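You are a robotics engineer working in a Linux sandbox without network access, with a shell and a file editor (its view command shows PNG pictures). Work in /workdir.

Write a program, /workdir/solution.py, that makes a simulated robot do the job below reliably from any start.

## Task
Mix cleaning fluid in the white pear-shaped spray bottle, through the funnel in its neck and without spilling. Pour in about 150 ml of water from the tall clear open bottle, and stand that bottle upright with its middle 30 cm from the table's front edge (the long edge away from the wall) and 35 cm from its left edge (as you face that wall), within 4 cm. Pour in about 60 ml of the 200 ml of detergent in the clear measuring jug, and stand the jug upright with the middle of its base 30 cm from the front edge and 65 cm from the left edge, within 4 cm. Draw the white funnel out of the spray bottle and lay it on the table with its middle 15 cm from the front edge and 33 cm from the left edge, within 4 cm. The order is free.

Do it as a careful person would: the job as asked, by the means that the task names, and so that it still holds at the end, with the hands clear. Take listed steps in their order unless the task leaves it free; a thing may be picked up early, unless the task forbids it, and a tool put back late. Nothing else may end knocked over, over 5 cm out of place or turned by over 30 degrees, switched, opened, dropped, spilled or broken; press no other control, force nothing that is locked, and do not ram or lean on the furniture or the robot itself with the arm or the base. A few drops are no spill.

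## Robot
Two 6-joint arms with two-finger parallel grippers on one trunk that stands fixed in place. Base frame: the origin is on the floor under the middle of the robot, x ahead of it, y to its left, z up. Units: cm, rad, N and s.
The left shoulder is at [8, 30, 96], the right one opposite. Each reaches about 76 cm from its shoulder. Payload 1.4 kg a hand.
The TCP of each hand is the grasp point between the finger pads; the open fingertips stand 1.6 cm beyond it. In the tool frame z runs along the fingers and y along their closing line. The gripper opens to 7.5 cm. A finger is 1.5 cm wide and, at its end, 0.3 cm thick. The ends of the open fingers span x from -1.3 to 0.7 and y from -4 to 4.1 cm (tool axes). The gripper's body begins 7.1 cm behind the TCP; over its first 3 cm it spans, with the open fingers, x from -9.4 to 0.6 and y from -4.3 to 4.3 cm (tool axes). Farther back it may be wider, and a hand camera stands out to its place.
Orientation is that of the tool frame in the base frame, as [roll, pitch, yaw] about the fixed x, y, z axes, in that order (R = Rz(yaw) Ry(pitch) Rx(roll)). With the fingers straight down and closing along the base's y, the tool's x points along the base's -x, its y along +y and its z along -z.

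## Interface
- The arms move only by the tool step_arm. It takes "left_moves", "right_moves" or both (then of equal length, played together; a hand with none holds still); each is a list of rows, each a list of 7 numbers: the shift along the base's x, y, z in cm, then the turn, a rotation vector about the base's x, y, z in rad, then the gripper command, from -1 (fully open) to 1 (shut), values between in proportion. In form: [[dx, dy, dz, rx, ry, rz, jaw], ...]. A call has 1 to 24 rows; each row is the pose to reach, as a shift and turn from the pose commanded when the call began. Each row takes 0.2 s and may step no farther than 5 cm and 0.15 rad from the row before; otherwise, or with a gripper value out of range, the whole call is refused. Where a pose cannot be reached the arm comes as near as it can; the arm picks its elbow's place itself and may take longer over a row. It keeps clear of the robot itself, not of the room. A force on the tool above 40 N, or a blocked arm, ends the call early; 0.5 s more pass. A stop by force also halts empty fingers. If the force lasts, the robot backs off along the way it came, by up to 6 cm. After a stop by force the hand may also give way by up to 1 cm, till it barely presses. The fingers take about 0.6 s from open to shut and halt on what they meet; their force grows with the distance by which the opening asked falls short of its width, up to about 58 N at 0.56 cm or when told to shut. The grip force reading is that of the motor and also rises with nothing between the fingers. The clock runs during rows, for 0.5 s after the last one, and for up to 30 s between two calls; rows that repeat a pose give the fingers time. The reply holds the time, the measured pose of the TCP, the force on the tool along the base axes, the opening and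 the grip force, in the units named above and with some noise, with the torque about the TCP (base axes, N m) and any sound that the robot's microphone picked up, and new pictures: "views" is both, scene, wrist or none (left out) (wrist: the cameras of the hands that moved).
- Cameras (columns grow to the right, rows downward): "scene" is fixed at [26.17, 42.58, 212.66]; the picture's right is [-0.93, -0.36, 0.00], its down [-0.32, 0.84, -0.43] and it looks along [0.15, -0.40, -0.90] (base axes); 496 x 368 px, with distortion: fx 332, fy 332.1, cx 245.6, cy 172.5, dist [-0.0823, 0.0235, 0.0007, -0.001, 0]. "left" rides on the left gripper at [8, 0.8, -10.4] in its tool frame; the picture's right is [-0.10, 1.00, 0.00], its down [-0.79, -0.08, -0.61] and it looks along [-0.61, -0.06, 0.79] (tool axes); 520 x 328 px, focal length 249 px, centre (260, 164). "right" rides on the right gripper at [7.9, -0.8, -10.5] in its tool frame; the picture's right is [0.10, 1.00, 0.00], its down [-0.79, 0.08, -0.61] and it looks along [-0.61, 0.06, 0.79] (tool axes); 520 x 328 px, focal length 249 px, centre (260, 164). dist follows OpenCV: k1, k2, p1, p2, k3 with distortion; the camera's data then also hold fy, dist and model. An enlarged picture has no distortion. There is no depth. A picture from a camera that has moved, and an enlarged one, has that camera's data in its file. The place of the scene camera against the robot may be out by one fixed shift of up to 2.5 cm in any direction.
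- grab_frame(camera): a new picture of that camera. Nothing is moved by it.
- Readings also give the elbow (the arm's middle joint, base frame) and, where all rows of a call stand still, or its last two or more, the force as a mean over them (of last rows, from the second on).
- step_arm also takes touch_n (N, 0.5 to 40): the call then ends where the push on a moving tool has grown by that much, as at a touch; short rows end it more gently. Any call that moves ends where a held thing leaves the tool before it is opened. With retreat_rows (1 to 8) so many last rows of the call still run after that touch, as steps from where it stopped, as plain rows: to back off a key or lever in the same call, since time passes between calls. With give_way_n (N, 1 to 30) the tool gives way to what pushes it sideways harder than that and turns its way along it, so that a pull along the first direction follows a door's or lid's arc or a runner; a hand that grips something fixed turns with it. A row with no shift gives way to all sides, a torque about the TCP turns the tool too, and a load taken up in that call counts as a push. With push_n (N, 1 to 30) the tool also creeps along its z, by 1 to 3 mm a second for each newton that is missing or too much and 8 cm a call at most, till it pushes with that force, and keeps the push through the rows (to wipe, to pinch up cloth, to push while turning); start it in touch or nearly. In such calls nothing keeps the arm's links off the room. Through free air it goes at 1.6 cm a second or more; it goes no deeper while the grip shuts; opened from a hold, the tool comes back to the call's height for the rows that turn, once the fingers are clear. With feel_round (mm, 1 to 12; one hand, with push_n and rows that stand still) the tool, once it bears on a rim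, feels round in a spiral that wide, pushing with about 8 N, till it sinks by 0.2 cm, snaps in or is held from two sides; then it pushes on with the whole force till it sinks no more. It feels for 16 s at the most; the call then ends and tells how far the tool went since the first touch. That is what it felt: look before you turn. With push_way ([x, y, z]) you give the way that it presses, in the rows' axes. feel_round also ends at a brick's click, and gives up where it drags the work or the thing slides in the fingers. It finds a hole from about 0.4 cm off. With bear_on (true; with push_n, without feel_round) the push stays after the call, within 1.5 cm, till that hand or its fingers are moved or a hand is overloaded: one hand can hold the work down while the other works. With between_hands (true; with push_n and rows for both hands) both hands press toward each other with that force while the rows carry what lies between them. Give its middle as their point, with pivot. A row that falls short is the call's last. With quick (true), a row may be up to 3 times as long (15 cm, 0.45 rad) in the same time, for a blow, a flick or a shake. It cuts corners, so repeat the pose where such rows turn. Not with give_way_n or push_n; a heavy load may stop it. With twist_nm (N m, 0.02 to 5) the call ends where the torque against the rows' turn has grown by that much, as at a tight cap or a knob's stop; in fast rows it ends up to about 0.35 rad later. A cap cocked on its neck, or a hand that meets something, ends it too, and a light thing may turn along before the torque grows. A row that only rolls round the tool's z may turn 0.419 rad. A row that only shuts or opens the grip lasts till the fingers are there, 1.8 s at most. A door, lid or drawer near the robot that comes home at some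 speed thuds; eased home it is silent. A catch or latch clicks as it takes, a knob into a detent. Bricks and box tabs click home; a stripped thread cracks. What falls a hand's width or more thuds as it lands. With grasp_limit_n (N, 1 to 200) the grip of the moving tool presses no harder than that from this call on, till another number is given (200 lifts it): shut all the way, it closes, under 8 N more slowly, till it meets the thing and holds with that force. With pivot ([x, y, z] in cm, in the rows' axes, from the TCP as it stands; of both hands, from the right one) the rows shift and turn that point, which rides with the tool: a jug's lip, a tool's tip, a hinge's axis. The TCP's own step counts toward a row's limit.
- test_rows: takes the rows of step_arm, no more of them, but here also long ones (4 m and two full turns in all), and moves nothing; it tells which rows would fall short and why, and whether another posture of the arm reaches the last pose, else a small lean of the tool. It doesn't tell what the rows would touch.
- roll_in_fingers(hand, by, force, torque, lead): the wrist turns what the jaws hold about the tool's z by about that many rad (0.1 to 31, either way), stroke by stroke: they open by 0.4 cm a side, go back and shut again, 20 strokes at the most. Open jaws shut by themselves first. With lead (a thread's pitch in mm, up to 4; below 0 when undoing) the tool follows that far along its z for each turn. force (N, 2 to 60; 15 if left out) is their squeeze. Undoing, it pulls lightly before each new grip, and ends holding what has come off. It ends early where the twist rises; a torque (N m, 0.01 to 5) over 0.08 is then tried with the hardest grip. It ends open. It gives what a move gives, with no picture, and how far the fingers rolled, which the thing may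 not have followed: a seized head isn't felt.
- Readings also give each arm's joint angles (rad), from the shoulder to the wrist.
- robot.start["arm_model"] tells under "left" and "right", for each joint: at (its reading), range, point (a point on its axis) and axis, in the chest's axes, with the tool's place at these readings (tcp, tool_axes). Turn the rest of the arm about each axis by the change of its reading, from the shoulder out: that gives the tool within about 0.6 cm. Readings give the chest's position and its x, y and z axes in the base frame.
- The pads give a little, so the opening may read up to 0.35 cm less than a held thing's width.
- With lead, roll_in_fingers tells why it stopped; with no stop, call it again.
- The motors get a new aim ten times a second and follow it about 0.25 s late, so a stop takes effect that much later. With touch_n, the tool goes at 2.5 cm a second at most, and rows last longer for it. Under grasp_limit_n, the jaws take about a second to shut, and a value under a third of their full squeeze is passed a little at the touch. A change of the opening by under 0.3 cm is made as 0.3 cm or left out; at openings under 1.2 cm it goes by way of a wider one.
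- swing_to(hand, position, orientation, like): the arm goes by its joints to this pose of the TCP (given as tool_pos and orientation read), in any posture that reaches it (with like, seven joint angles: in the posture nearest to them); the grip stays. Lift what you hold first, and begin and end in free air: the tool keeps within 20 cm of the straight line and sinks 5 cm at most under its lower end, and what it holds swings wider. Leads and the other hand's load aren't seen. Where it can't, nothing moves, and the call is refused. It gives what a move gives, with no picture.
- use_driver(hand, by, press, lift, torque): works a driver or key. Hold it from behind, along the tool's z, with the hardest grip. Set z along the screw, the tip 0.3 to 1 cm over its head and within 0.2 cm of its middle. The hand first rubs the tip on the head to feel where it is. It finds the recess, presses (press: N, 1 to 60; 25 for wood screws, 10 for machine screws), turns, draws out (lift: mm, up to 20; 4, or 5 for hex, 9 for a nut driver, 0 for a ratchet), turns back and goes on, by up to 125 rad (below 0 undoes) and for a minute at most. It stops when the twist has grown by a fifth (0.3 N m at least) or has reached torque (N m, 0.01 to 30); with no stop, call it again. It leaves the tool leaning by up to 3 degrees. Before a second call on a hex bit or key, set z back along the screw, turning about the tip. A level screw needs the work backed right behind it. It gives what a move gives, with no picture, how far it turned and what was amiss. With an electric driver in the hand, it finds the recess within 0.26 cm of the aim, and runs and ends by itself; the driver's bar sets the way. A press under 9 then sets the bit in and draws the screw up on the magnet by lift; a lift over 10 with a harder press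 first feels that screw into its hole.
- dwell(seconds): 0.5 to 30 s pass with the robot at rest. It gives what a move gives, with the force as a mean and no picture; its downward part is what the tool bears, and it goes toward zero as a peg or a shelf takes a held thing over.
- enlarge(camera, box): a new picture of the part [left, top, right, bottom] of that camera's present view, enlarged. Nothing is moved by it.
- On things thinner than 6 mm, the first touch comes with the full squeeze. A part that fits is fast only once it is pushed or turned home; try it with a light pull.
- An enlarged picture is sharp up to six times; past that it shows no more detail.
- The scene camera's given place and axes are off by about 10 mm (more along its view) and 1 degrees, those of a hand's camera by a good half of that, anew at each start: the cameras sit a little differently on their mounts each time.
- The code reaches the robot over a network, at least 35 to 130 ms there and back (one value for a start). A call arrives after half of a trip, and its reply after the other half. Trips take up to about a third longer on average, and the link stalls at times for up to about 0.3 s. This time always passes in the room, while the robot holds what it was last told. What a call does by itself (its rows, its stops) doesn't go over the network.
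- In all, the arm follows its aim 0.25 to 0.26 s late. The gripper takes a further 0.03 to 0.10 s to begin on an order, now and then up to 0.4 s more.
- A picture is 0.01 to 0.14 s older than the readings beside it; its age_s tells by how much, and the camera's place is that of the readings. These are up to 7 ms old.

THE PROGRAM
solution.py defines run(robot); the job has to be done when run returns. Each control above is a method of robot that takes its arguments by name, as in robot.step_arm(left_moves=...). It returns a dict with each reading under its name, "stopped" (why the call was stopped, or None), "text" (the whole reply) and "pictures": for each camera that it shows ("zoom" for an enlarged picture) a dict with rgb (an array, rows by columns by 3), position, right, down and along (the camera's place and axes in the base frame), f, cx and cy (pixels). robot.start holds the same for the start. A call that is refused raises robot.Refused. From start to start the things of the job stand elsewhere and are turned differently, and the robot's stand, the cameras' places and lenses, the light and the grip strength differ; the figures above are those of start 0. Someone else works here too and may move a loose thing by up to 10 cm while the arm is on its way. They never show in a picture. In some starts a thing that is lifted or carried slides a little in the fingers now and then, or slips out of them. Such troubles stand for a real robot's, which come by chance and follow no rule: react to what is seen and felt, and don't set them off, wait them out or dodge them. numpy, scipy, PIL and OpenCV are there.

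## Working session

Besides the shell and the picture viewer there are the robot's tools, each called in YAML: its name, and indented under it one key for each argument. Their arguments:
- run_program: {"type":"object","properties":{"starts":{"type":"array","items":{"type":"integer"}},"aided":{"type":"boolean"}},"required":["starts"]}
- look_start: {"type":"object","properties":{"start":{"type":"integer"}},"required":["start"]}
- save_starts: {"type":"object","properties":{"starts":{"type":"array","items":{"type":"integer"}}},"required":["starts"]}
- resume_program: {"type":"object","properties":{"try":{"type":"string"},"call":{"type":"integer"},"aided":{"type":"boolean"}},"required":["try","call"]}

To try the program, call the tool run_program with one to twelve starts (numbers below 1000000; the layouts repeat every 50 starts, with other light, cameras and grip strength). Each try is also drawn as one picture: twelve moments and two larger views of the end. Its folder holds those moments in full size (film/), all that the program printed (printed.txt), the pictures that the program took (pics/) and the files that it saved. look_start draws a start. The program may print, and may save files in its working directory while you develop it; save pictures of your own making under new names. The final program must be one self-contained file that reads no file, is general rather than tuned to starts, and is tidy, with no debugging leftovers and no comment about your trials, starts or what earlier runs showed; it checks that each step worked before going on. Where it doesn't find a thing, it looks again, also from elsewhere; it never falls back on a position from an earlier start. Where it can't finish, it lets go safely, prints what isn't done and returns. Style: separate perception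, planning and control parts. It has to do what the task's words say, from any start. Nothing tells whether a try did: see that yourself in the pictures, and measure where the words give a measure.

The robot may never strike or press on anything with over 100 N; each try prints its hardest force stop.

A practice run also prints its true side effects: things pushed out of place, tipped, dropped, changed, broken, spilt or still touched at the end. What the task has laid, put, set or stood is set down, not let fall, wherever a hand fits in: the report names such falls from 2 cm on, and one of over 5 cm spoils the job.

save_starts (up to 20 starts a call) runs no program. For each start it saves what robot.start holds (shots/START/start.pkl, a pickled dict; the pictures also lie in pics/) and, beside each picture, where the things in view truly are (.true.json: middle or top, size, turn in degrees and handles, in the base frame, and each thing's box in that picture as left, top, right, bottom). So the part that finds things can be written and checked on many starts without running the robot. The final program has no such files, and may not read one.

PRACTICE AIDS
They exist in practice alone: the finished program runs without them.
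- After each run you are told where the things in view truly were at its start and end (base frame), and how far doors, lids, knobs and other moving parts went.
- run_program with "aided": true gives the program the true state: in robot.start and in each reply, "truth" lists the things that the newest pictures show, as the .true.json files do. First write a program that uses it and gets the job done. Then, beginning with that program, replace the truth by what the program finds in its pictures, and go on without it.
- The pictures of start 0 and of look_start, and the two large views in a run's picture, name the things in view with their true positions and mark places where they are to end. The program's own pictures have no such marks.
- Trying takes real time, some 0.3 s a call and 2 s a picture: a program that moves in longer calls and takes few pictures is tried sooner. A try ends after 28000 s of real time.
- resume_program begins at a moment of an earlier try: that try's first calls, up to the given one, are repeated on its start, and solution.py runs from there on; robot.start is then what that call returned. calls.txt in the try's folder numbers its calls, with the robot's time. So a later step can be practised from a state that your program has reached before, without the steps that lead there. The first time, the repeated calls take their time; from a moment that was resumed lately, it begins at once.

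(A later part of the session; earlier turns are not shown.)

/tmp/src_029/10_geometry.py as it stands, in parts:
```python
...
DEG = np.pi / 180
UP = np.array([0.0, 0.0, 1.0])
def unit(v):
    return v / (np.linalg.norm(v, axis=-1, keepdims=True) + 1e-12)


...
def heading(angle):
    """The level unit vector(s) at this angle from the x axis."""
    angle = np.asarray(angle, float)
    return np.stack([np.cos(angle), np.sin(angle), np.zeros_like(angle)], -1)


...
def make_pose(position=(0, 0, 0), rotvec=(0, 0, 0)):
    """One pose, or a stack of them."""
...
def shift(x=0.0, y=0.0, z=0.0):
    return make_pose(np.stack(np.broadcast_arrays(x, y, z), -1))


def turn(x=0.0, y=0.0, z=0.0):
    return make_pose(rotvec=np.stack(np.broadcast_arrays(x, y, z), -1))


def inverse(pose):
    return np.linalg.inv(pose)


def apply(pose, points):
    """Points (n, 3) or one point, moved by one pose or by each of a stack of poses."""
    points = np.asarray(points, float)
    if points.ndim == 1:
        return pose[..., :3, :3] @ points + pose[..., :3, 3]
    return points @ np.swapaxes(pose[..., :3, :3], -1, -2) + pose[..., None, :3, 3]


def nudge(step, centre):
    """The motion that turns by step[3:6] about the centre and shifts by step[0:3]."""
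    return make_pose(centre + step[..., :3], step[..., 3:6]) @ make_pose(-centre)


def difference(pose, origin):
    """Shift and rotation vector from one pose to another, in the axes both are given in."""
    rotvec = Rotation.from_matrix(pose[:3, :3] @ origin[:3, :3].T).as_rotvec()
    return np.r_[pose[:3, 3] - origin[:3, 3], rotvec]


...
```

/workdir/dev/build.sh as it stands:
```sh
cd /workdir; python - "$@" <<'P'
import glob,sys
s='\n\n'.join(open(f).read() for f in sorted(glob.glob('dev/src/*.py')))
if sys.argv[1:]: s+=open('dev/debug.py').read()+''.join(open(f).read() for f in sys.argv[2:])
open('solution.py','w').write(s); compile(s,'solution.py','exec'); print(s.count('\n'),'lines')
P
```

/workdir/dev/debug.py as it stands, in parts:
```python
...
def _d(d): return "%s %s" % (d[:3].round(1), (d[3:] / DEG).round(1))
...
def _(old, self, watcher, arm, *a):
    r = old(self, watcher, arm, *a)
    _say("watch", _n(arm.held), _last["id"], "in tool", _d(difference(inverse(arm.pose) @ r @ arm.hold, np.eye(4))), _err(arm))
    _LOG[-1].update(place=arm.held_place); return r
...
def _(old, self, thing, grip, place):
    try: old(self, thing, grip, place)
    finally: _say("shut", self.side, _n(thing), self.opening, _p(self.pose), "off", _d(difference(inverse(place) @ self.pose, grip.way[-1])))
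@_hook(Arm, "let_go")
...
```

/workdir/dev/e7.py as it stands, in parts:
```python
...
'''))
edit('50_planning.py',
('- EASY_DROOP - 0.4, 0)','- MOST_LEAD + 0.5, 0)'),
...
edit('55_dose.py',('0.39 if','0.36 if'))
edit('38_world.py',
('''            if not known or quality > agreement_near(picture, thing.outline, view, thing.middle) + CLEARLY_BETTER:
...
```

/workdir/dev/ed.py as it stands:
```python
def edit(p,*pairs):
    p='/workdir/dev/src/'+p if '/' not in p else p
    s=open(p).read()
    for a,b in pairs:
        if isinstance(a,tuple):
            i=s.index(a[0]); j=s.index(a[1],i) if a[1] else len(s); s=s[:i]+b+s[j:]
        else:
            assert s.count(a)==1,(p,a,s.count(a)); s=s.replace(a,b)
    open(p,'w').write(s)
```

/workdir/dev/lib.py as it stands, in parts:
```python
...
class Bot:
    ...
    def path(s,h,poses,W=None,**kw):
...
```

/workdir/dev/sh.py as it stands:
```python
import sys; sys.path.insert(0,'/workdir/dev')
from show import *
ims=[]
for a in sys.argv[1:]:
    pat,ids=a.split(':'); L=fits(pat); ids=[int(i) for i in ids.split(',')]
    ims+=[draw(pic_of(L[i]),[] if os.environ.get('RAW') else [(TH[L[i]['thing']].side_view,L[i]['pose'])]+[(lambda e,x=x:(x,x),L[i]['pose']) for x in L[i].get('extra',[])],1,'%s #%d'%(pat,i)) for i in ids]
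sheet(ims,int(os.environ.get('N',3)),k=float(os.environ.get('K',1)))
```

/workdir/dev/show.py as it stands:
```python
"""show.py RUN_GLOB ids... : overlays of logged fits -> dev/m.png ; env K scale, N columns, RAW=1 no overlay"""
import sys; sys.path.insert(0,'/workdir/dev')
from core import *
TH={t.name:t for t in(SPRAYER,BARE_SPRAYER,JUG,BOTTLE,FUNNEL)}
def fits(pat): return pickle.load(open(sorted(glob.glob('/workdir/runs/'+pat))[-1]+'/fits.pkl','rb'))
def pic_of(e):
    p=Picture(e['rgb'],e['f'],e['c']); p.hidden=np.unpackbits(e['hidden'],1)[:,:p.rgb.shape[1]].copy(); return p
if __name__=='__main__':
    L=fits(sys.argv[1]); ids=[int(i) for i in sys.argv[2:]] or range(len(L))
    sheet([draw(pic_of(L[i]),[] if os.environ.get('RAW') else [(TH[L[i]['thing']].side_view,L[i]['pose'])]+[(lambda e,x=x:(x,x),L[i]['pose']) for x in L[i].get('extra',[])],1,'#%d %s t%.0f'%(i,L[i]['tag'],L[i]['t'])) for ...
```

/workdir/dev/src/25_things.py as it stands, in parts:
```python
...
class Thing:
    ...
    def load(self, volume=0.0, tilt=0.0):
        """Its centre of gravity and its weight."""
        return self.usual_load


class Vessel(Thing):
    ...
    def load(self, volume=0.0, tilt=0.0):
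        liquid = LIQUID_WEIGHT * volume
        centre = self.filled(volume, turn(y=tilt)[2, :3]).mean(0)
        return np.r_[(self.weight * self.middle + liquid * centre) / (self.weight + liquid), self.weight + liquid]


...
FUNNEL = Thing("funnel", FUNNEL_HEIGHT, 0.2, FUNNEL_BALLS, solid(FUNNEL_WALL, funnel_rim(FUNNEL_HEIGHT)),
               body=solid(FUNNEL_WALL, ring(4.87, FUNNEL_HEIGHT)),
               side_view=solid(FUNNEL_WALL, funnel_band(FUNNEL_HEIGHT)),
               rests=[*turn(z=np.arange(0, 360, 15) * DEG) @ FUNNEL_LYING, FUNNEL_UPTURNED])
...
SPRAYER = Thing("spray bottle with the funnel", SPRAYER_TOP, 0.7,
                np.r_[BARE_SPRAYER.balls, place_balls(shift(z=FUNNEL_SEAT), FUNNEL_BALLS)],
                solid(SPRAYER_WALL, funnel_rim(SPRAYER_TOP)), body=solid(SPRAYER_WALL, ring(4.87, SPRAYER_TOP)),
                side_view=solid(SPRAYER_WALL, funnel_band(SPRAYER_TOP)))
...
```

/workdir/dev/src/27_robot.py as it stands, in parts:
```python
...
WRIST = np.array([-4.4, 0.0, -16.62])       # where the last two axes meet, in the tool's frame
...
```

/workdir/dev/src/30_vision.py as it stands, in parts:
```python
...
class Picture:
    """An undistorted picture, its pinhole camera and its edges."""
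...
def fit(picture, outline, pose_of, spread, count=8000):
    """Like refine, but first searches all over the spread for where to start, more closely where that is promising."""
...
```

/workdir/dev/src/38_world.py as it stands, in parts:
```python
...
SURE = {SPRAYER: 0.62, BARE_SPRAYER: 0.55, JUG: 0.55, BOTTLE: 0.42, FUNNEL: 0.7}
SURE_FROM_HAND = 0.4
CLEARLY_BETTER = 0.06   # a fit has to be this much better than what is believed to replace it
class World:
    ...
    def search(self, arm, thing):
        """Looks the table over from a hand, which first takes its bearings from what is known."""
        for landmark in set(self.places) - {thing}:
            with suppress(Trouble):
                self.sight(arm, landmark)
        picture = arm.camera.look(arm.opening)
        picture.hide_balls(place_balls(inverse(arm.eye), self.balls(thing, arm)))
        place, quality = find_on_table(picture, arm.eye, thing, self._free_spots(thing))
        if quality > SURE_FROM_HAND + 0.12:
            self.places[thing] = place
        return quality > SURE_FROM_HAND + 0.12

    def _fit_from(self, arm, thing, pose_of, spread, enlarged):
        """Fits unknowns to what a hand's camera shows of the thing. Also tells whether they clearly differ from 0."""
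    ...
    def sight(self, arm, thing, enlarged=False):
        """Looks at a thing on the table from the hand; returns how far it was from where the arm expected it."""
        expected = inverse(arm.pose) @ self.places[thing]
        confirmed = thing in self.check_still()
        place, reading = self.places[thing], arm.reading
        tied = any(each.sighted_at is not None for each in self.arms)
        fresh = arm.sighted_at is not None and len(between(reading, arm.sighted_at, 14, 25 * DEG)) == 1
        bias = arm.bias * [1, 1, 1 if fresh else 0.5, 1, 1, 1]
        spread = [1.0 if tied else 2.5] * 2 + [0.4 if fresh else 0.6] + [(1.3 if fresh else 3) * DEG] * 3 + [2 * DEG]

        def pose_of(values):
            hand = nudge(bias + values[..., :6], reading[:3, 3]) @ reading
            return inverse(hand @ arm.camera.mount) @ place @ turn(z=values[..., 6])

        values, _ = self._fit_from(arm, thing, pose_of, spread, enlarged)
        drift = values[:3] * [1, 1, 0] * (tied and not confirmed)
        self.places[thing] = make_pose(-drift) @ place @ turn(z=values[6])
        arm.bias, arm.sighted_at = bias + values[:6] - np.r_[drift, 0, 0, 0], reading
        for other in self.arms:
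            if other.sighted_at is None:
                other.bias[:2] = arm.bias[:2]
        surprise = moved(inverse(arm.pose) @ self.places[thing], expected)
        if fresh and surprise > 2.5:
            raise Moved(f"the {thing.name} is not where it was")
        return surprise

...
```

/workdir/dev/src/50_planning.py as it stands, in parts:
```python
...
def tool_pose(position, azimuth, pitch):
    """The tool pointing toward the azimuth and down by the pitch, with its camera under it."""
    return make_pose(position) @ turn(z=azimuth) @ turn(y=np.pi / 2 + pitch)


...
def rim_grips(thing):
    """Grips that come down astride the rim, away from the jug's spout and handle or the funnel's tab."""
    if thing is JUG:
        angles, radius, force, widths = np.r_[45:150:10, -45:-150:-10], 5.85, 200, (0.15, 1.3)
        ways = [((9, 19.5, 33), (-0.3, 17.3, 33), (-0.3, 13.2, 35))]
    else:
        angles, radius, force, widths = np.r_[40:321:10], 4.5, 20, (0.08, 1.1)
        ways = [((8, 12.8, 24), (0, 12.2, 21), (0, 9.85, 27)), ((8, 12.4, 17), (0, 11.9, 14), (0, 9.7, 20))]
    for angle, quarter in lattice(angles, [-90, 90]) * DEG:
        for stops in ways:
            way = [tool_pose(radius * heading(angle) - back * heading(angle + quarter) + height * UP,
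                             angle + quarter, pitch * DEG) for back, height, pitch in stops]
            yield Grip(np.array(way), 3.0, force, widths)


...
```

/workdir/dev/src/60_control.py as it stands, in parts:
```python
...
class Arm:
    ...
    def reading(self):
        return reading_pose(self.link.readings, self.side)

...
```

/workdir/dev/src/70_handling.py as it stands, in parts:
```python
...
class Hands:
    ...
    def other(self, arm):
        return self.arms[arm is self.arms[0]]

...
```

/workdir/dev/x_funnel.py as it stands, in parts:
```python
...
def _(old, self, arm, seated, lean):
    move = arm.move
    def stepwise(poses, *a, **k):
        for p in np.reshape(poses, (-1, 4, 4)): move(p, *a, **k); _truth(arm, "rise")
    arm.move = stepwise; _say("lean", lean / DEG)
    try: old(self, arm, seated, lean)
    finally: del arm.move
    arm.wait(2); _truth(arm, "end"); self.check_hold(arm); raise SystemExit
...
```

```bash
cd /workdir/dev; python - <<'E'
from ed import edit
edit('./debug.py',('''inverse(arm.pose) @ r @ arm.hold''','''inverse(arm.pose) @ r[0] @ arm.hold'''),
('"off", _d(difference(inverse(place) @ self.pose, grip.way[-1])))','"off", _d(difference(inverse(place) @ self.pose, grip.way[-1])), "trim", _d(self.trim))'))
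E
cd ..; for s in 33 30 21 20; do echo == $s; grep -v "calibrate\|scene: [JW]" runs/030_start$s/debug.txt | cut -c1-330 | grep -v "^ *[0-9.]* {" ; done; grep -h "{" runs/030_start20/debug.txt
```

```text
== 33
  8.1   scene: S q0.93 [ 19.96 -47.45] yaw 77 
  8.1 plan draw the funnel right cost 0.8 [ 51.9  -1.7 114.4] az47 pitch26
 16.4 sight right S #0 q0.43/0.43/0.05 surprise 3.06 bias [-0.8 -1.3 -0.5] [-2.   2.6  0.1]
 20.4 sight right S #1 q0.41/0.41/0.03 surprise 0.83 bias [-0.8 -1.3 -0.9] [-2.4  2.1  0.1]
 23.5 TROUBLE the right hand does not see the spray bottle with the funnel
 23.5   failed fit #2 q0.38/0.38/0.65
 23.5 let go right [ 51.8  -1.3 116.8] az47 pitch21 miss [0. 0. 0.] [-0.1  0.1  0. ] trim [ 0.1  0.2 -0.2] [-0.   0.6 -0.1] None
 25.6    sprang [0. 0. 0.] [-0.  -0.  -0.1]
 31.8 plan draw the funnel right cost 0.8 [ 49.8  -2.6 114.4] az17 pitch26
 36.4 sight right S #3 q0.50/0.50/0.11 surprise 0.67 bias [-0.9 -1.  -0.9] [-1.9  2.6  0.5]
 40.1 sight right S #4 q0.52/0.52/0.32 surprise 0.27 bias [-0.8 -0.9 -1.1] [-1.8  2.9  0.5]
 45.8   weak scene fit S [48.66  1.33] q0.65 #5
 45.8   T open S [0. 0. 0.] 0 -103.0 F [0. 0. 0.] 0 -103.0 miss [-0.   0.  -0.2] [-0.   0.5  0. ]
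 50.0 shut right F 0.38 [ 50.   -2.3 114.7] az17 pitch26 off [ 0.3 -0.1  0.2] [-0.1 -0.9  0.2]
 50.0   T shut S [ 0.5 -0.1  0.1] 0 -107.0 F [ 0.6 -0.1  0. ] 4 -106.0 miss [0.3 0.2 0.2] [ 0.7 -0.5  0.2]
 50.0 lean 8.0
 50.0 held F #6 q0.56/0.56/0.18 HOLD [-0.2  0.1 -0.3] [ 2.4 -2.4  1.8] tilt 3.4/4 err [-0.2  0.3  0.1]
 51.9   T rise S [ 0.4 -0.3  0.1] 0 -107.0 F [0.3 0.  0.6] 4 -106.0 miss [ 0.3  0.  -0.5] [-0.4  0.7  0.1]
 53.5   T rise S [ 0.3 -0.2  0.1] 0 -107.0 F [ 0.2 -0.1  1.9] 4 -106.0 miss [ 0.3  0.  -0.5] [-0.3  0.8  0.1]
 55.1   T rise S [ 0.4 -0.3  0. ] 0 -107.0 F [-0.  -0.1  3.4] 5 -106.0 miss [ 0.3  0.  -0.5] [-0.2  0.8  0.2]
 56.9   T rise S [ 0.4 -0.3  0. ] 0 -107.0 F [-0.5 -0.2  5.1] 6 -106.0 miss [ 0.3  0.  -0.8] [-0.2  0.7  0.1]
 60.5   T end S [ 0.4 -0.3  0. ] 0 -107.0 F [-0.7 -0.2  6. ] 7 -106.0 miss [0.  0.  0.1] [ 0.  -0.   0.2]
 60.5 held F #7 q0.71/0.71/0.72  tilt 8.4/7 err [-0.4  0.5  0.3]
== 30
  7.9   scene: S q0.91 [ 20.98 -49.09] yaw 89 
  7.9 plan draw the funnel right cost 0.9 [ 53.6 -13.6 114.4] az29 pitch26
 14.5 sight right S #0 q0.53/0.53/0.07 surprise 1.13 bias [ 1.2 -0.9 -0.2] [-0.3  2.8 -0.3]
 17.8   weak scene fit W [52.61 10.57] q0.30 #1
 17.8 sight right S #2 q0.60/0.60/0.30 surprise 0.36 bias [ 1.3 -1.  -0.6] [-0.3  2.7 -0.3]
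 20.9   weak scene fit W [52.59 10.49] q0.32 #3
 20.9   T open S [0. 0. 0.] 0 -90.0 F [0. 0. 0.] 0 -90.0 miss [ 0.   0.1 -0.1] [ 0.1  0.4 -0.1]
 25.0 shut right F 0.37 [ 53.6 -13.4 114.6] az29 pitch27 off [0.2 0.  0.1] [ 0.1 -0.1 -0.2]
 25.0   T shut S [ 0.2 -0.   0.1] 1 -93.0 F [0.4 0.  0.1] 3 -94.0 miss [0.1 0.2 0.1] [ 0.1  0.  -0.2]
 25.0 lean 8.0
 25.0 held F #4 q0.59/0.59/0.42 HOLD [-0.3  0.1 -0.2] [ 1.  -2.2  1.8] tilt 2.5/3 err [ 0.  -0.  -0.1]
 26.6   T rise S [ 0.1 -0.2  0. ] 0 -93.0 F [ 0.3 -0.1  0.3] 4 -94.0 miss [ 0.3 -0.1 -0.7] [0.3 1.  0.1]
 28.0   T rise S [ 0.1 -0.2  0. ] 0 -93.0 F [0.1 0.  1.8] 5 -94.0 miss [ 0.2 -0.2 -0.4] [-0.   0.5 -0.1]
 29.4   T rise S [ 0.1 -0.2  0. ] 0 -93.0 F [-0.3  0.3  3.3] 7 -94.0 miss [ 0.2 -0.  -0.5] [0.1 0.8 0.1]
 31.1   T rise S [ 0.1 -0.2  0. ] 0 -93.0 F [-0.6  0.3  5.1] 8 -94.0 miss [ 0.2 -0.  -0.7] [-0.   0.8 -0.1]
 34.4   T end S [ 0.1 -0.2  0. ] 0 -93.0 F [-0.8  0.4  5.7] 9 -94.0 miss [-0.   0.1 -0. ] [-0.1  0.  -0. ]
 34.4 held F #5 q0.72/0.72/0.58 HOLD [-0.1 -0.  -0. ] [ 1.3 -1.5  0.2] tilt 9.6/9 err [ 0.1 -0.1  0.2]
== 21
  8.0   scene: S q0.93 [ 22.7  -47.43] yaw -82 
  8.0 plan draw the funnel right cost 1.0 [ 52.7  -1.1 114.5] az47 pitch27
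 15.7 TROUBLE the right hand does not see the spray bottle with the funnel
 15.7   failed fit #0 q0.29/0.29/0.63
 20.3 plan draw the funnel right cost 1.6 [ 54.   -0.2 114.5] az27 pitch27
 24.9 TROUBLE the right hand does not see the spray bottle with the funnel
 24.9   failed fit #1 q0.31/0.31/0.62
 29.4 plan draw the funnel left cost 2.2 [ 58.5  -0.4 114.3] az-32 pitch19
 33.9 sight left S #2 q0.68/0.68/0.30 surprise 0.87 bias [-0.9 -1.2  0.2] [ 1.6 -0.6 -0.3]
 37.8   weak scene fit W [55.18 22.78] q0.37 #3
 37.8 sight left S #4 q0.66/0.66/0.30 surprise 0.30 bias [-0.9 -1.6  0. ] [ 2.4 -0.2 -0.3]
 41.1   weak scene fit W [55.19 22.82] q0.41 #5
 41.1   T open S [0. 0. 0.] 0 97.0 F [0. 0. 0.] 0 97.0 miss [ 0.   0.1 -0.2] [-0.1  0.2  0.1]
 45.1 shut left F 0.43 [ 58.7  -0.5 114.7] az-32 pitch19 off [0.2 0.2 0.4] [ 0.5 -0.5 -0.4]
 45.1   T shut S [0.7 0.4 0.1] 0 107.0 F [0.8 0.5 0. ] 4 102.0 miss [0.3 0.  0.4] [-0.1 -0.7 -0.4]
 45.1 lean 8.0
 45.1 held F #6 q0.67/0.67/0.27 HOLD [-0.1 -0.3 -0.3] [-4.3 -1.3 -2.2] tilt 4.4/4 err [-0.  -0.   0.1]
 46.8   T rise S [0.4 0.4 0.2] 2 107.0 F [0.1 0.3 0.7] 5 102.0 miss [ 0.2  0.1 -0.5] [-0.   0.6 -0. ]
 48.3   T rise S [0.4 0.4 0.1] 1 107.0 F [-0.   0.2  1.9] 6 102.0 miss [ 0.3  0.1 -0.6] [0.1 0.6 0. ]
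 50.0   T rise S [0.4 0.4 0.1] 1 107.0 F [-0.3  0.1  3.1] 8 102.0 miss [ 0.4  0.  -0.9] [ 0.   1.1 -0. ]
 51.7   T rise S [0.6 0.4 0. ] 0 107.0 F [-0.6  0.1  5. ] 9 102.0 miss [ 0.4  0.1 -1. ] [ 0.1  0.9 -0. ]
 55.2   T end S [0.6 0.4 0. ] 0 107.0 F [-0.9 -0.   6.3] 10 102.0 miss [0.  0.  0.2] [-0.1 -0.2  0.1]
 55.2 held F #7 q0.87/0.87/0.87  tilt 11.1/10 err [-0.1 -0.1  0.1]
== 20
  7.9   scene: S q0.93 [ 20.93 -47.22] yaw 0 
  7.9 plan draw the funnel right cost 0.8 [ 49.   -7.6 114.4] az-9 pitch26
 15.2 sight right S #0 q0.55/0.55/0.08 surprise 1.15 bias [-0.8 -0.6  0.6] [ 0.  -0.2 -0.1]
 18.4 sight right S #1 q0.57/0.57/0.19 surprise 0.42 bias [-1.  -0.4  0.4] [ 0.3 -0.1 -0. ]
 20.3 sight right S #2 q0.57/0.57/0.56 surprise 0.05 bias [-1.  -0.4  0.4] [ 0.3 -0.3 -0. ]
 23.3   T open S [0. 0. 0.] 0 -180.0 F [0. 0. 0.] 0 -179.0 miss [0.  0.1 0.2] [ 0.2 -0.2  0.3]
 26.5 shut right F 0.42 [ 49.1  -7.4 114.7] az-8 pitch26 off [0.2 0.2 0.2] [ 0.9 -0.6  0.2]
 26.5   T shut S [0.5 0.2 0.1] 1 172.0 F [0.7 0.1 0. ] 3 173.0 miss [0.2 0.2 0.2] [ 1.  -0.4  0.2]
 26.5 lean 8.0
 26.5 held F #3 q0.62/0.62/0.28 HOLD [-0.5 -0.2 -0.2] [ 0.3 -1.9  3.3] tilt 1.9/3 err [-0.1  0.1  0.1]
 28.1   T rise S [ 0.4 -0.   0. ] 0 172.0 F [ 0.5 -0.2  0.2] 3 172.0 miss [ 0.3  0.2 -0.9] [-0.8  0.9 -0. ]
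 29.6   T rise S [ 0.4 -0.1  0.1] 0 172.0 F [ 0.2 -0.3  1.8] 1 173.0 miss [ 0.2  0.2 -0.6] [-0.6  0.8  0.2]
 31.0   T rise S [ 0.3 -0.2  0.1] 1 172.0 F [-0.  -0.5  3.6] 2 173.0 miss [ 0.1  0.2 -0.4] [-0.   0.6  0.1]
 32.6   T rise S [ 0.4 -0.1  0. ] 0 172.0 F [-0.3 -0.8  5.6] 4 173.0 miss [ 0.2  0.2 -0.4] [0.1 0.5 0.2]
 35.2   T end S [ 0.4 -0.1  0. ] 0 172.0 F [-0.3 -0.8  5.6] 4 173.0 miss [ 0.2  0.1 -0.4] [0.  0.5 0.1]
 35.2 held F #4 q0.81/0.81/0.73 HOLD [-0. -0. -0.] [ 1.9 -0.6  0.1] tilt 4.2/4 err [-0.1  0.3  0.1]
 23.3 {'name': 'spray bottle', 'centre': [50.0, -2.5, 100.2], 'size': [10.8, 10.8, 16.5], 'yaw': -180.0, 'tilt': 0, 'foot_top_z': [92.0, 108.5]} {'name': 'funnel', 'centre': [50.9, -2.5, 109.4], 'size': [11.5, 9.6, 9.7], 'yaw': -179.0, 'tilt': 0, 'foot_top_z': [104.6, 114.3]}
```

```bash
cd /workdir; N=3 python dev/sh.py 030_start33:0,1,2 030_start21:0,1,6
```

```text
(no output)
```

View /workdir/dev/m.png

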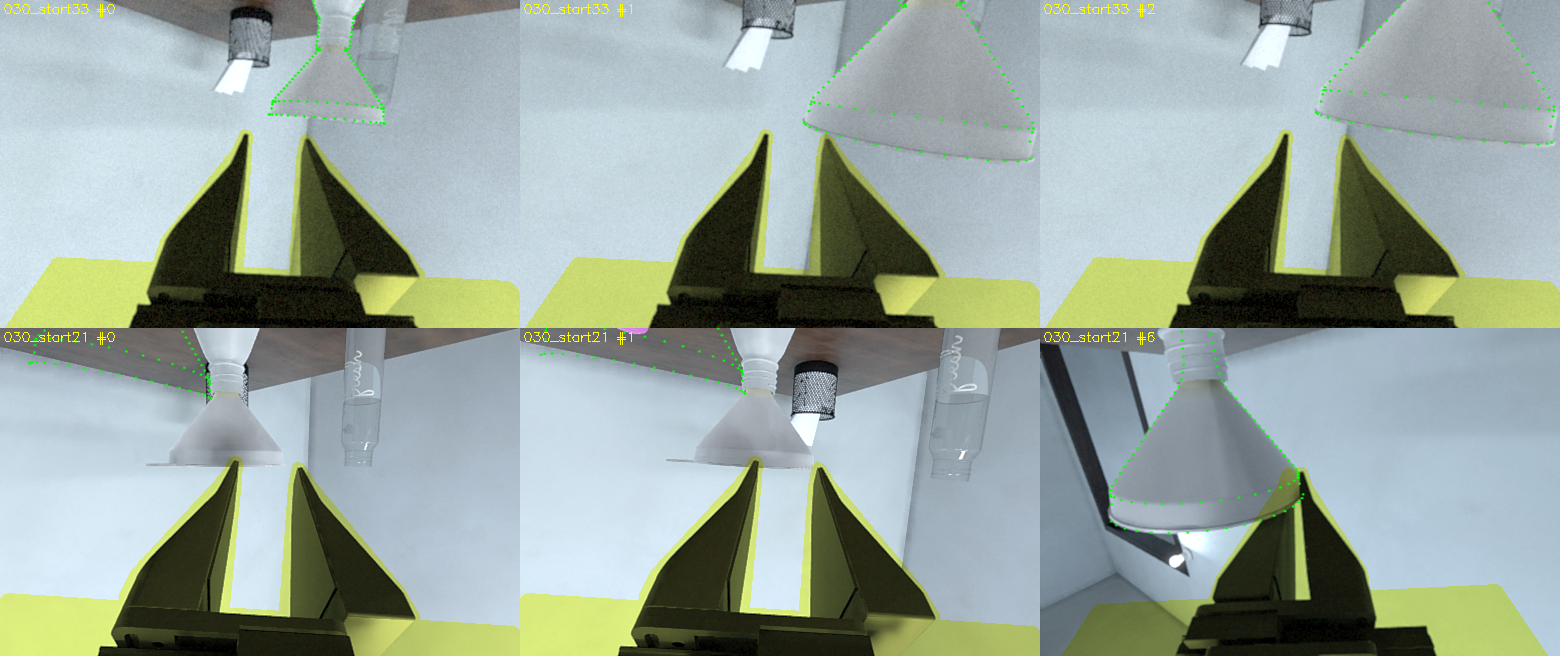

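```bash
cd /workdir; cat > dev/t_bias.py <<'E'
import re,glob,numpy as np
num=r'-?\d+\.?\d*'
rows=[]
for f in sorted(glob.glob('runs/02[789]_start*/debug.txt')):
    last={}; seen=set()
    for l in open(f):
        m=re.search(r'sight (left|right) .*bias (.*)',l)
        if m: last[m[1]]=np.array(re.findall(num,m[2]),float)
        m=re.search(r'shut (left|right) (\w) .* az(-?\d+)',l)
        if m and (m[1],m[2]) not in seen:
            seen.add((m[1],m[2])); b=last[m[1]]; a=np.radians(int(m[3]))
            rows.append((f[14:16].strip('/'),m[1][0]+m[2],b[2],-b[3]*np.sin(a)+b[4]*np.cos(a),b[3]*np.cos(a)+b[4]*np.sin(a),b[5]))
A=np.array([r[2:] for r in rows]); print(len(A),'z pitch roll yaw',A.mean(0).round(2),A.std(0).round(2)); k=np.polyfit(A[:,1],A[:,0],1); print(k,(A[:,0]-np.polyval(k,A[:,1])).std())
print(' | '.join('%s%s %.1f %.0f %.0f'%r[:5] for r in rows if abs(r[2])>1.2 or abs(r[3])>5 or abs(r[4])>5))
E
python dev/t_bias.py
```

```text
58 z pitch roll yaw [-0.42  1.18  0.32  0.12] [0.99 2.99 2.58 1.18]
[-0.29131474 -0.07494005] 0.477115159080763
13rJ -2.1 6 -5 | 13rJ -2.2 5 -6 | 13lF -0.6 6 -2 | 20lF -1.0 7 2 | 21rJ -2.0 4 -1 | 21rJ -1.8 3 -2 | 21rF -2.5 8 -4 | 25lW 0.6 -2 6 | 27lW 1.5 -5 1 | 27rJ -1.6 2 -4 | 27rF -2.2 5 1 | 28lW -3.3 8 0 | 33lW 1.2 -6 -2 | 33lF 1.5 -2 -1
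```

```bash
cd /workdir; cat > dev/t_half.py <<'E'
import sys; sys.path.insert(0,'/workdir/dev')
from show import *
data=[e for e in pickle.load(open('/workdir/dev/close.pkl','rb')) if e['z0'] and e['q']<.64]+[dict(fits('030_start33')[i],best=fits('030_start33')[i]['pose'],i=i) for i in (0,1,2)]
def half(p,k):
    q=Picture(cv2.resize(p.rgb,None,fx=k,fy=k,interpolation=cv2.INTER_AREA),p.focal*k,(p.centre+.5)*k-.5); q.hidden=cv2.resize(cv2.dilate(p.hidden,np.ones((5,5))),None,fx=k,fy=k,interpolation=cv2.INTER_NEAREST); return q
S=np.array([1,1,.4]+[1.3*DEG]*2+[2.4*DEG]); c=20.6*UP; R={1:[],.5:[]}
for e in data:
    p=pic_of(e); T=e['best']; v,q=fit(p,SPRAYER.side_view,lambda s:T@nudge(s,c),S); T=T@nudge(v,c)
    for k in R:
        pp=p if k==1 else half(p,k); rng=np.random.default_rng(e['i'])
        T1=T@nudge(rng.normal(0,1,6)*[.9,.9,.5,1.6*DEG,1.6*DEG,3*DEG],c); v,q=fit(pp,SPRAYER.side_view,lambda s:T1@nudge(s,c),S)
        T2=T@make_pose(7*heading(rng.uniform(0,7))); _,q2=fit(pp,SPRAYER.side_view,lambda s:T2@nudge(s,c),S)
        R[k].append((np.linalg.norm(apply(T1@nudge(v,c),c)-apply(T,c)),q,q2))
for k,r in R.items(): print(k,np.percentile(r,[0,10,50,90,100],axis=0).T.round(2).tolist())
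E
time python dev/t_half.py
```

```text
1 [[0.01, 0.02, 0.14, 0.32, 0.43], [0.25, 0.46, 0.56, 0.66, 0.71], [0.01, 0.07, 0.22, 0.32, 0.64]]
0.5 [[0.01, 0.06, 0.16, 0.38, 0.77], [0.32, 0.49, 0.57, 0.63, 0.7], [0.03, 0.1, 0.24, 0.35, 0.5]]
real	0m51.977s
user	0m53.650s
sys	0m0.635s
```

```bash
cd /workdir; cat > dev/t_hold.py <<'E'
import sys; sys.path.insert(0,'/workdir/dev')
from show import *
import re
MOUNT={'left':([8,.8,-10.4],[-.1,.995,0],[-.79,-.08,-.61],[-.61,-.06,.79]),'right':([7.9,-.8,-10.5],[.1,.995,0],[-.79,.08,-.61],[-.61,.06,.79])}
out=[]
for d in sorted(glob.glob('/workdir/runs/'+sys.argv[1]+'_start*')):
    run=os.path.basename(d); L=[e for e in fits(run) if e['thing']=='funnel' and 'place' in e]
    if not L: continue
    e=L[-1]; p=pic_of(e); T=e['pose']; c=8*UP
    v,q=fit(p,FUNNEL.side_view,lambda s:T@nudge(s,c),np.array([.8,.8,.8,7*DEG,7*DEG,DEG])); T=T@nudge(v,c)
    m=MOUNT[e['tag']]; M=make_pose(m[0]); M[:3,:3]=Rotation.from_matrix(np.array(m[1:]).T).as_matrix()
    H=inverse(T)@inverse(M); n=H[:3,1]*np.sign(H[:3,1]@(H[:3,3]*[1,1,0])); r=unit(n*[1,1,0]); t=np.cross(UP,r); t*=np.sign(t@H[:3,2])
    out.append([H[:3,3]@r,H[:3,3]@t,H[2,3],np.arcsin(n[2])/DEG,-np.arcsin(H[2,2])/DEG]); print(run,e['tag'][0],'q%.2f'%q,np.round(out[-1],1))
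print('radius along height normal-elev pitch',np.median(out,0).round(2),np.std(out,0).round(2))
E
python dev/t_hold.py "0[23][890]"
```

```text
028_start13 l q0.77 [ 4.6 -0.2 10.3 -4.6 20.6]
028_start17 l q0.83 [ 4.7 -0.2  9.4 -6.3 25.8]
028_start18 r q0.79 [ 4.  -0.5  9.8 -3.5 26.5]
028_start19 l q0.80 [ 4.3  0.4 10.3 -4.  25.5]
028_start20 l q0.83 [ 4.2 -0.   9.9 -4.6 28.6]
028_start21 l q0.74 [ 4.9 -0.8  9.2 -7.6 20.7]
028_start22 r q0.81 [  4.6  -0.3   8.3 -17.7  26.8]
028_start23 l q0.80 [ 4.4  0.5 10.6 -5.7 22.3]
029_start21 r q0.72 [ 4.3  0.9 10.2 -3.4 26.6]
029_start22 r q0.76 [ 4.8 -0.6  8.8 -8.  24.4]
029_start24 l q0.80 [ 4.2 -0.2  9.2 -4.9 24.2]
029_start25 r q0.71 [ 3.8  0.7  9.6 -5.4 21.7]
029_start26 l q0.87 [ 4.4  1.1  9.9 -5.4 26.2]
029_start27 r q0.79 [ 4.2  0.   9.9 -5.7 21.3]
029_start30 r q0.76 [ 4.6 -0.5 10.2 -4.7 26.6]
029_start31 l q0.83 [ 4.8 -0.1 10.3 -2.2 23.9]
029_start32 r q0.78 [ 3.7 -0.5  9.4 -5.3 24.1]
029_start33 l q0.73 [ 4.9  0.3  9.9 -5.4 22.6]
030_start20 r q0.81 [ 4.6 -0.4  9.7 -3.5 24.3]
030_start21 l q0.87 [ 4.8 -0.6  9.4 -4.9 21.2]
030_start30 r q0.72 [ 4.8 -0.8 10.1 -4.  26.6]
030_start33 r q0.71 [ 5.3  0.4  9.8 -4.3 27.2]
radius along height normal-elev pitch [ 4.63 -0.19  9.87 -4.9  24.32] [0.37 0.54 0.52 2.95 2.33]
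```

```bash
cd /workdir/dev; python - <<'E'
from ed import edit
edit('50_planning.py',
('''    """Grips that come down astride the rim, away from the jug's spout and handle or the funnel's tab."""''',
 '''    """Grips that come down astride the rim, leaning as the wall flares, away from a spout, handle or tab."""'''),
('4.5, 20, (0.08, 1.1)','4.65, 20, (0.08, 1.1)'),
('[((8, 12.8, 24), (0, 12.2, 21), (0, 9.85, 27)), ((8, 12.4, 17), (0, 11.9, 14), (0, 9.7, 20))]',
 '[((8, 12.8, 24), (0.4, 12.2, 21), (0.4, 9.8, 27)), ((8, 12.4, 17), (0.4, 11.9, 14), (0.4, 9.6, 20))]'),
('''            way = [tool_pose(radius * heading(angle) - back * heading(angle + quarter) + height * UP,
                             angle + quarter, pitch * DEG) for back, height, pitch in stops]
''','''            way = [turn(z=angle) @ shift(radius, -back * np.sign(quarter), height) @ turn(y=5 * DEG)
                   @ tool_pose((0, 0, 0), quarter, pitch * DEG) for back, height, pitch in stops]
'''))
edit('38_world.py',('SURE_FROM_HAND = 0.4','SURE_FROM_HAND = 0.36'),
('''        if quality > SURE_FROM_HAND + 0.12:
            self.places[thing] = place
        return quality > SURE_FROM_HAND + 0.12''','''        found = quality > SURE_FROM_HAND + 0.16
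        if found:
            self.places[thing] = place
        return found'''),
(('        spread = [1.0 if tied','        for other in self.arms:\n            if other.sighted'),'''        spread = np.r_[[1.0 if tied else 2.5] * 2, 0.35 if fresh else 0.5,
                       np.array([3, 3, 2]) * (0.45 if fresh else 1) * DEG, 2 * DEG]
        lever = reading[:3, 3] - apply(reading, WRIST)      # most of the play lies in the wrist

        def change(values):
            return np.concatenate([values[..., :3] + np.cross(values[..., 3:6], lever), values[..., 3:6]], -1)

        def pose_of(values):
            hand = nudge(bias + change(values), reading[:3, 3]) @ reading
            return inverse(hand @ arm.camera.mount) @ place @ turn(z=values[..., 6])

        values, _ = self._fit_from(arm, thing, pose_of, spread, enlarged)
        drift = values[:3] * [1, 1, 0] * (tied and not confirmed)
        self.places[thing] = make_pose(-drift) @ place @ turn(z=values[6])
        arm.bias, arm.sighted_at = bias + change(values) - np.r_[drift, 0, 0, 0], reading
'''),
('''        bias = arm.bias * [1, 1, 1 if fresh else 0.5, 1, 1, 1]
''','''        bias = arm.bias * np.r_[1, 1, [1 if fresh else 0.7] * 4]
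'''))
edit('./x_funnel.py',('''    arm.move = stepwise; ''','''    arm.move = move; '''))
E
cd ..; bash dev/build.sh dev dev/x_funnel.py; python -c "import solution"
```

```text
2343 lines
```

run_program:
  starts: [33,21,20,28,27,13]
  aided: true

```text
start 33: the program ran to its end; ended at 38 s after 50 calls; force stops 0; side effects: funnel is still touched; picture: runs/031_start33/film.png
truly, at the start (base frame, cm): water bottle middle [51.5, 22.6, 103.4], turned 174.0 degrees; spray bottle middle [49.2, 2.3, 100.2], turned -103.0 degrees; brown table top [69.5, -10.0, 92.0], turned -90.0 degrees; measuring jug middle [41.3, -21.0, 99.2], turned 85.0 degrees; funnel middle [49.4, 3.2, 109.4], turned -103.0 degrees; spray head middle [60.3, -37.0, 93.5], turned to -0.0 degrees (shut 0.0, open 360.0); spray nozzle middle [62.7, -41.2, 93.0], turned to 90.0 degrees (shut 0.0, open 180.0); spray head collar middle [63.1, -34.6, 93.8], turned 130.0 degrees; spray head trigger middle [64.6, -38.3, 93.4], turned to -0.0 degrees (shut 0.0, open 20.0)
truly, at the end (base frame, cm): water bottle middle [51.5, 22.6, 103.4], turned 174.0 degrees; spray bottle middle [49.2, 2.4, 100.2], turned -101.0 degrees; brown table top [69.5, -10.0, 92.0], turned -90.0 degrees; measuring jug middle [41.3, -21.0, 99.2], turned 85.0 degrees; funnel middle [48.1, 2.9, 115.5], turned -101.0 degrees; bottle cap middle [80.0, -8.4, 93.6], turned -90.0 degrees; spray head collar middle [63.1, -34.6, 93.8], turned 130.0 degrees; spray head middle [60.3, -37.0, 93.5], turned to -0.0 degrees (shut 0.0, open 360.0)
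truly, parts that move: spray head turns from 0 (shut) to 360 (open) degrees: -0 at the start, -0 to -0 on the way, -0 at the end; spray nozzle turns from 0 (shut) to 180 (open) degrees: 90 at the start, 90 to 90 on the way, 90 at the end; spray head trigger turns from 0 (shut) to 20 (open) degrees: -0 at the start, -0 to -0 on the way, -0 at the end

start 21: the program ran to its end; ended at 74 s after 74 calls; force stops 0; side effects: funnel is still touched; picture: runs/031_start21/film.png
truly, at the start (base frame, cm): water bottle middle [55.9, 24.3, 103.4], turned -2.0 degrees; spray bottle middle [56.7, -2.9, 100.2], turned 97.0 degrees; brown table top [74.5, -15.0, 92.0], turned -90.0 degrees; measuring jug middle [46.0, -26.7, 99.2], turned -179.0 degrees; funnel middle [56.8, -3.8, 109.4], turned 97.0 degrees; spray head middle [65.3, -42.0, 93.5], turned to -0.0 degrees (shut 0.0, open 360.0); spray nozzle middle [67.7, -46.2, 93.0], turned to 90.0 degrees (shut 0.0, open 180.0); spray head collar middle [68.1, -39.6, 93.8], turned 130.0 degrees
truly, at the end (base frame, cm): water bottle middle [55.9, 24.3, 103.4], turned -2.0 degrees; spray bottle middle [57.2, -2.9, 100.2], turned 98.0 degrees; brown table top [74.5, -15.0, 92.0], turned -90.0 degrees; measuring jug middle [46.0, -26.7, 99.2], turned -179.0 degrees; funnel middle [56.3, -4.1, 115.3], turned 97.0 degrees; bottle cap middle [85.0, -13.4, 93.6], turned -90.0 degrees
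truly, parts that move: spray head turns from 0 (shut) to 360 (open) degrees: -0 at the start, -0 to -0 on the way, -0 at the end; spray nozzle turns from 0 (shut) to 180 (open) degrees: 90 at the start, 90 to 90 on the way, 90 at the end; spray head trigger turns from 0 (shut) to 20 (open) degrees: -0 at the start, -0 to -0 on the way, -0 at the end
Trying again, as the right hand does not see the spray bottle with the funnel.
Trying again, as the left arm does not reach that far.

start 20: the program ran to its end; ended at 31 s after 43 calls; force stops 0; side effects: funnel is still touched; picture: runs/031_start20/film.png
truly, at the start (base frame, cm): water bottle middle [46.1, 24.7, 103.4], turned -46.0 degrees; spray bottle middle [50.0, -2.5, 100.2], turned -180.0 degrees; brown table top [69.5, -15.0, 92.0], turned -90.0 degrees; measuring jug middle [57.0, -28.8, 99.2], turned 177.0 degrees; funnel middle [50.9, -2.5, 109.4], turned -179.0 degrees; spray head middle [60.3, -42.0, 93.5], turned to -0.0 degrees (shut 0.0, open 360.0); spray head collar middle [63.1, -39.6, 93.8], turned 130.0 degrees
truly, at the end (base frame, cm): water bottle middle [46.1, 24.7, 103.4], turned -46.0 degrees; spray bottle middle [50.0, -2.8, 100.2], turned 178.0 degrees; brown table top [69.5, -15.0, 92.0], turned -90.0 degrees; measuring jug middle [57.0, -28.8, 99.2], turned 177.0 degrees; funnel middle [50.2, -3.3, 115.3], turned 179.0 degrees; bottle cap middle [80.0, -13.4, 93.6], turned -90.0 degrees; spray head middle [60.3, -42.0, 93.5], turned to -0.0 degrees (shut 0.0, open 360.0)
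truly, parts that move: spray head turns from 0 (shut) to 360 (open) degrees: -0 at the start, -0 to -0 on the way, -0 at the end; spray nozzle turns from 0 (shut) to 180 (open) degrees: 90 at the start, 90 to 90 on the way, 90 at the end; spray head trigger turns from 0 (shut) to 20 (open) degrees: -0 at the start, -0 to -0 on the way, -0 at the end; dip tube turns from 0 (shut) to 60 (open) degrees: -0.4 at the start, -0.4 to -0.4 on the way, -0.4 at the end

start 28: the program ran to its end; ended at 33 s after 42 calls; force stops 0; side effects: funnel is still touched; picture: runs/031_start28/film.png
truly, at the start (base frame, cm): water bottle middle [53.5, 12.5, 103.4], turned 50.0 degrees; spray bottle middle [55.0, -4.0, 100.2], turned -90.0 degrees; brown table top [74.5, -15.0, 92.0], turned -90.0 degrees; measuring jug middle [45.5, -30.6, 99.2], turned -175.0 degrees; funnel middle [55.0, -3.1, 109.4], turned -90.0 degrees; spray head middle [65.3, -42.0, 93.5], turned to -0.0 degrees (shut 0.0, open 360.0)
truly, at the end (base frame, cm): water bottle middle [53.5, 12.5, 103.4], turned 50.0 degrees; spray bottle middle [55.6, -4.0, 100.2], turned -95.0 degrees; brown table top [74.5, -15.0, 92.0], turned -90.0 degrees; measuring jug middle [45.5, -30.6, 99.2], turned -175.0 degrees; funnel middle [53.7, -3.4, 115.7], turned -93.0 degrees; bottle cap middle [85.0, -13.4, 93.6], turned -90.0 degrees; spray head collar middle [68.1, -39.6, 93.8], turned 130.0 degrees; spray head middle [65.3, -42.0, 93.5], turned to -0.0 degrees (shut 0.0, open 360.0)
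truly, parts that move: spray head turns from 0 (shut) to 360 (open) degrees: -0 at the start, -0 to -0 on the way, -0 at the end; spray head trigger turns from 0 (shut) to 20 (open) degrees: -0 at the start, -0 to -0 on the way, -0 at the end

start 27: the program ran to its end; ended at 35 s after 51 calls; force stops 0; side effects: funnel is still touched; picture: runs/031_start27/film.png
truly, at the start (base frame, cm): water bottle middle [58.6, 22.0, 103.4], turned -72.0 degrees; spray bottle middle [57.4, -4.5, 100.2], turned -89.0 degrees; brown table top [74.5, -15.0, 92.0], turned -90.0 degrees; measuring jug middle [42.8, -22.1, 99.2], turned -178.0 degrees; funnel middle [57.4, -3.6, 109.4], turned -89.0 degrees; spray head middle [65.3, -42.0, 93.5], turned to -0.0 degrees (shut 0.0, open 360.0); spray head collar middle [68.1, -39.6, 93.8], turned 130.0 degrees
truly, at the end (base frame, cm): water bottle middle [58.6, 22.0, 103.4], turned -72.0 degrees; spray bottle middle [57.2, -5.0, 100.2], turned -88.0 degrees; brown table top [74.5, -15.0, 92.0], turned -90.0 degrees; measuring jug middle [42.8, -22.1, 99.2], turned -178.0 degrees; funnel middle [56.4, -4.4, 115.2], turned -88.0 degrees; bottle cap middle [85.0, -13.4, 93.6], turned -90.0 degrees; spray head collar middle [68.1, -39.6, 93.8], turned 130.0 degrees; spray head middle [65.3, -42.0, 93.5], turned to -0.0 degrees (shut 0.0, open 360.0)
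truly, parts that move: spray head turns from 0 (shut) to 360 (open) degrees: -0 at the start, -0 to -0 on the way, -0 at the end; spray head trigger turns from 0 (shut) to 20 (open) degrees: -0 at the start, -0 to -0 on the way, -0 at the end; spray nozzle turns from 0 (shut) to 180 (open) degrees: 90 at the start, 90 to 90 on the way, 90 at the end

start 13: the program ran to its end; ended at 34 s after 43 calls; force stops 0; side effects: funnel is still touched; picture: runs/031_start13/film.png
truly, at the start (base frame, cm): water bottle middle [52.7, 8.6, 103.4], turned -132.0 degrees; spray bottle middle [55.0, -4.0, 100.2], turned -90.0 degrees; brown table top [74.5, -15.0, 92.0], turned -90.0 degrees; measuring jug middle [56.0, -26.4, 99.2], turned 98.0 degrees; funnel middle [55.0, -3.1, 109.4], turned -90.0 degrees; spray head middle [65.3, -42.0, 93.5], turned to -0.0 degrees (shut 0.0, open 360.0)
truly, at the end (base frame, cm): water bottle middle [52.7, 8.6, 103.4], turned -132.0 degrees; spray bottle middle [54.9, -4.3, 100.2], turned -88.0 degrees; brown table top [74.5, -15.0, 92.0], turned -90.0 degrees; measuring jug middle [56.0, -26.4, 99.2], turned 98.0 degrees; funnel middle [54.1, -2.7, 114.5], turned -89.0 degrees; spray head middle [65.3, -42.0, 93.5], turned to -0.0 degrees (shut 0.0, open 360.0); spray head collar middle [68.1, -39.6, 93.8], turned 130.0 degrees; spray nozzle middle [67.7, -46.2, 93.0], turned to 90.0 degrees (shut 0.0, open 180.0); bottle cap middle [85.0, -13.4, 93.6], turned -90.0 degrees; spray head trigger middle [69.6, -43.3, 93.4], turned to -0.0 degrees (shut 0.0, open 20.0)
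truly, parts that move: spray head turns from 0 (shut) to 360 (open) degrees: -0 at the start, -0 to -0 on the way, -0 at the end; spray head trigger turns from 0 (shut) to 20 (open) degrees: -0 at the start, -0 to -0 on the way, -0 at the end; spray nozzle turns from 0 (shut) to 180 (open) degrees: 90 at the start, 90 to 90 on the way, 90 at the end; dip tube turns from 0 (shut) to 60 (open) degrees: -0 at the start, -0 to -0 on the way, -0 at the end; dip tube turns from 0 (shut) to 60 (open) degrees: -0 at the start, -0 to -0 on the way, -0 at the end; dip tube turns from 0 (shut) to 60 (open) degrees: 0 at the start, 0 to 0 on the way, 0 at the end; dip tube turns from 0 (shut) to 60 (open) degrees: -0.6 at the start, -0.6 to -0.6 on the way, -0.6 at the end
```

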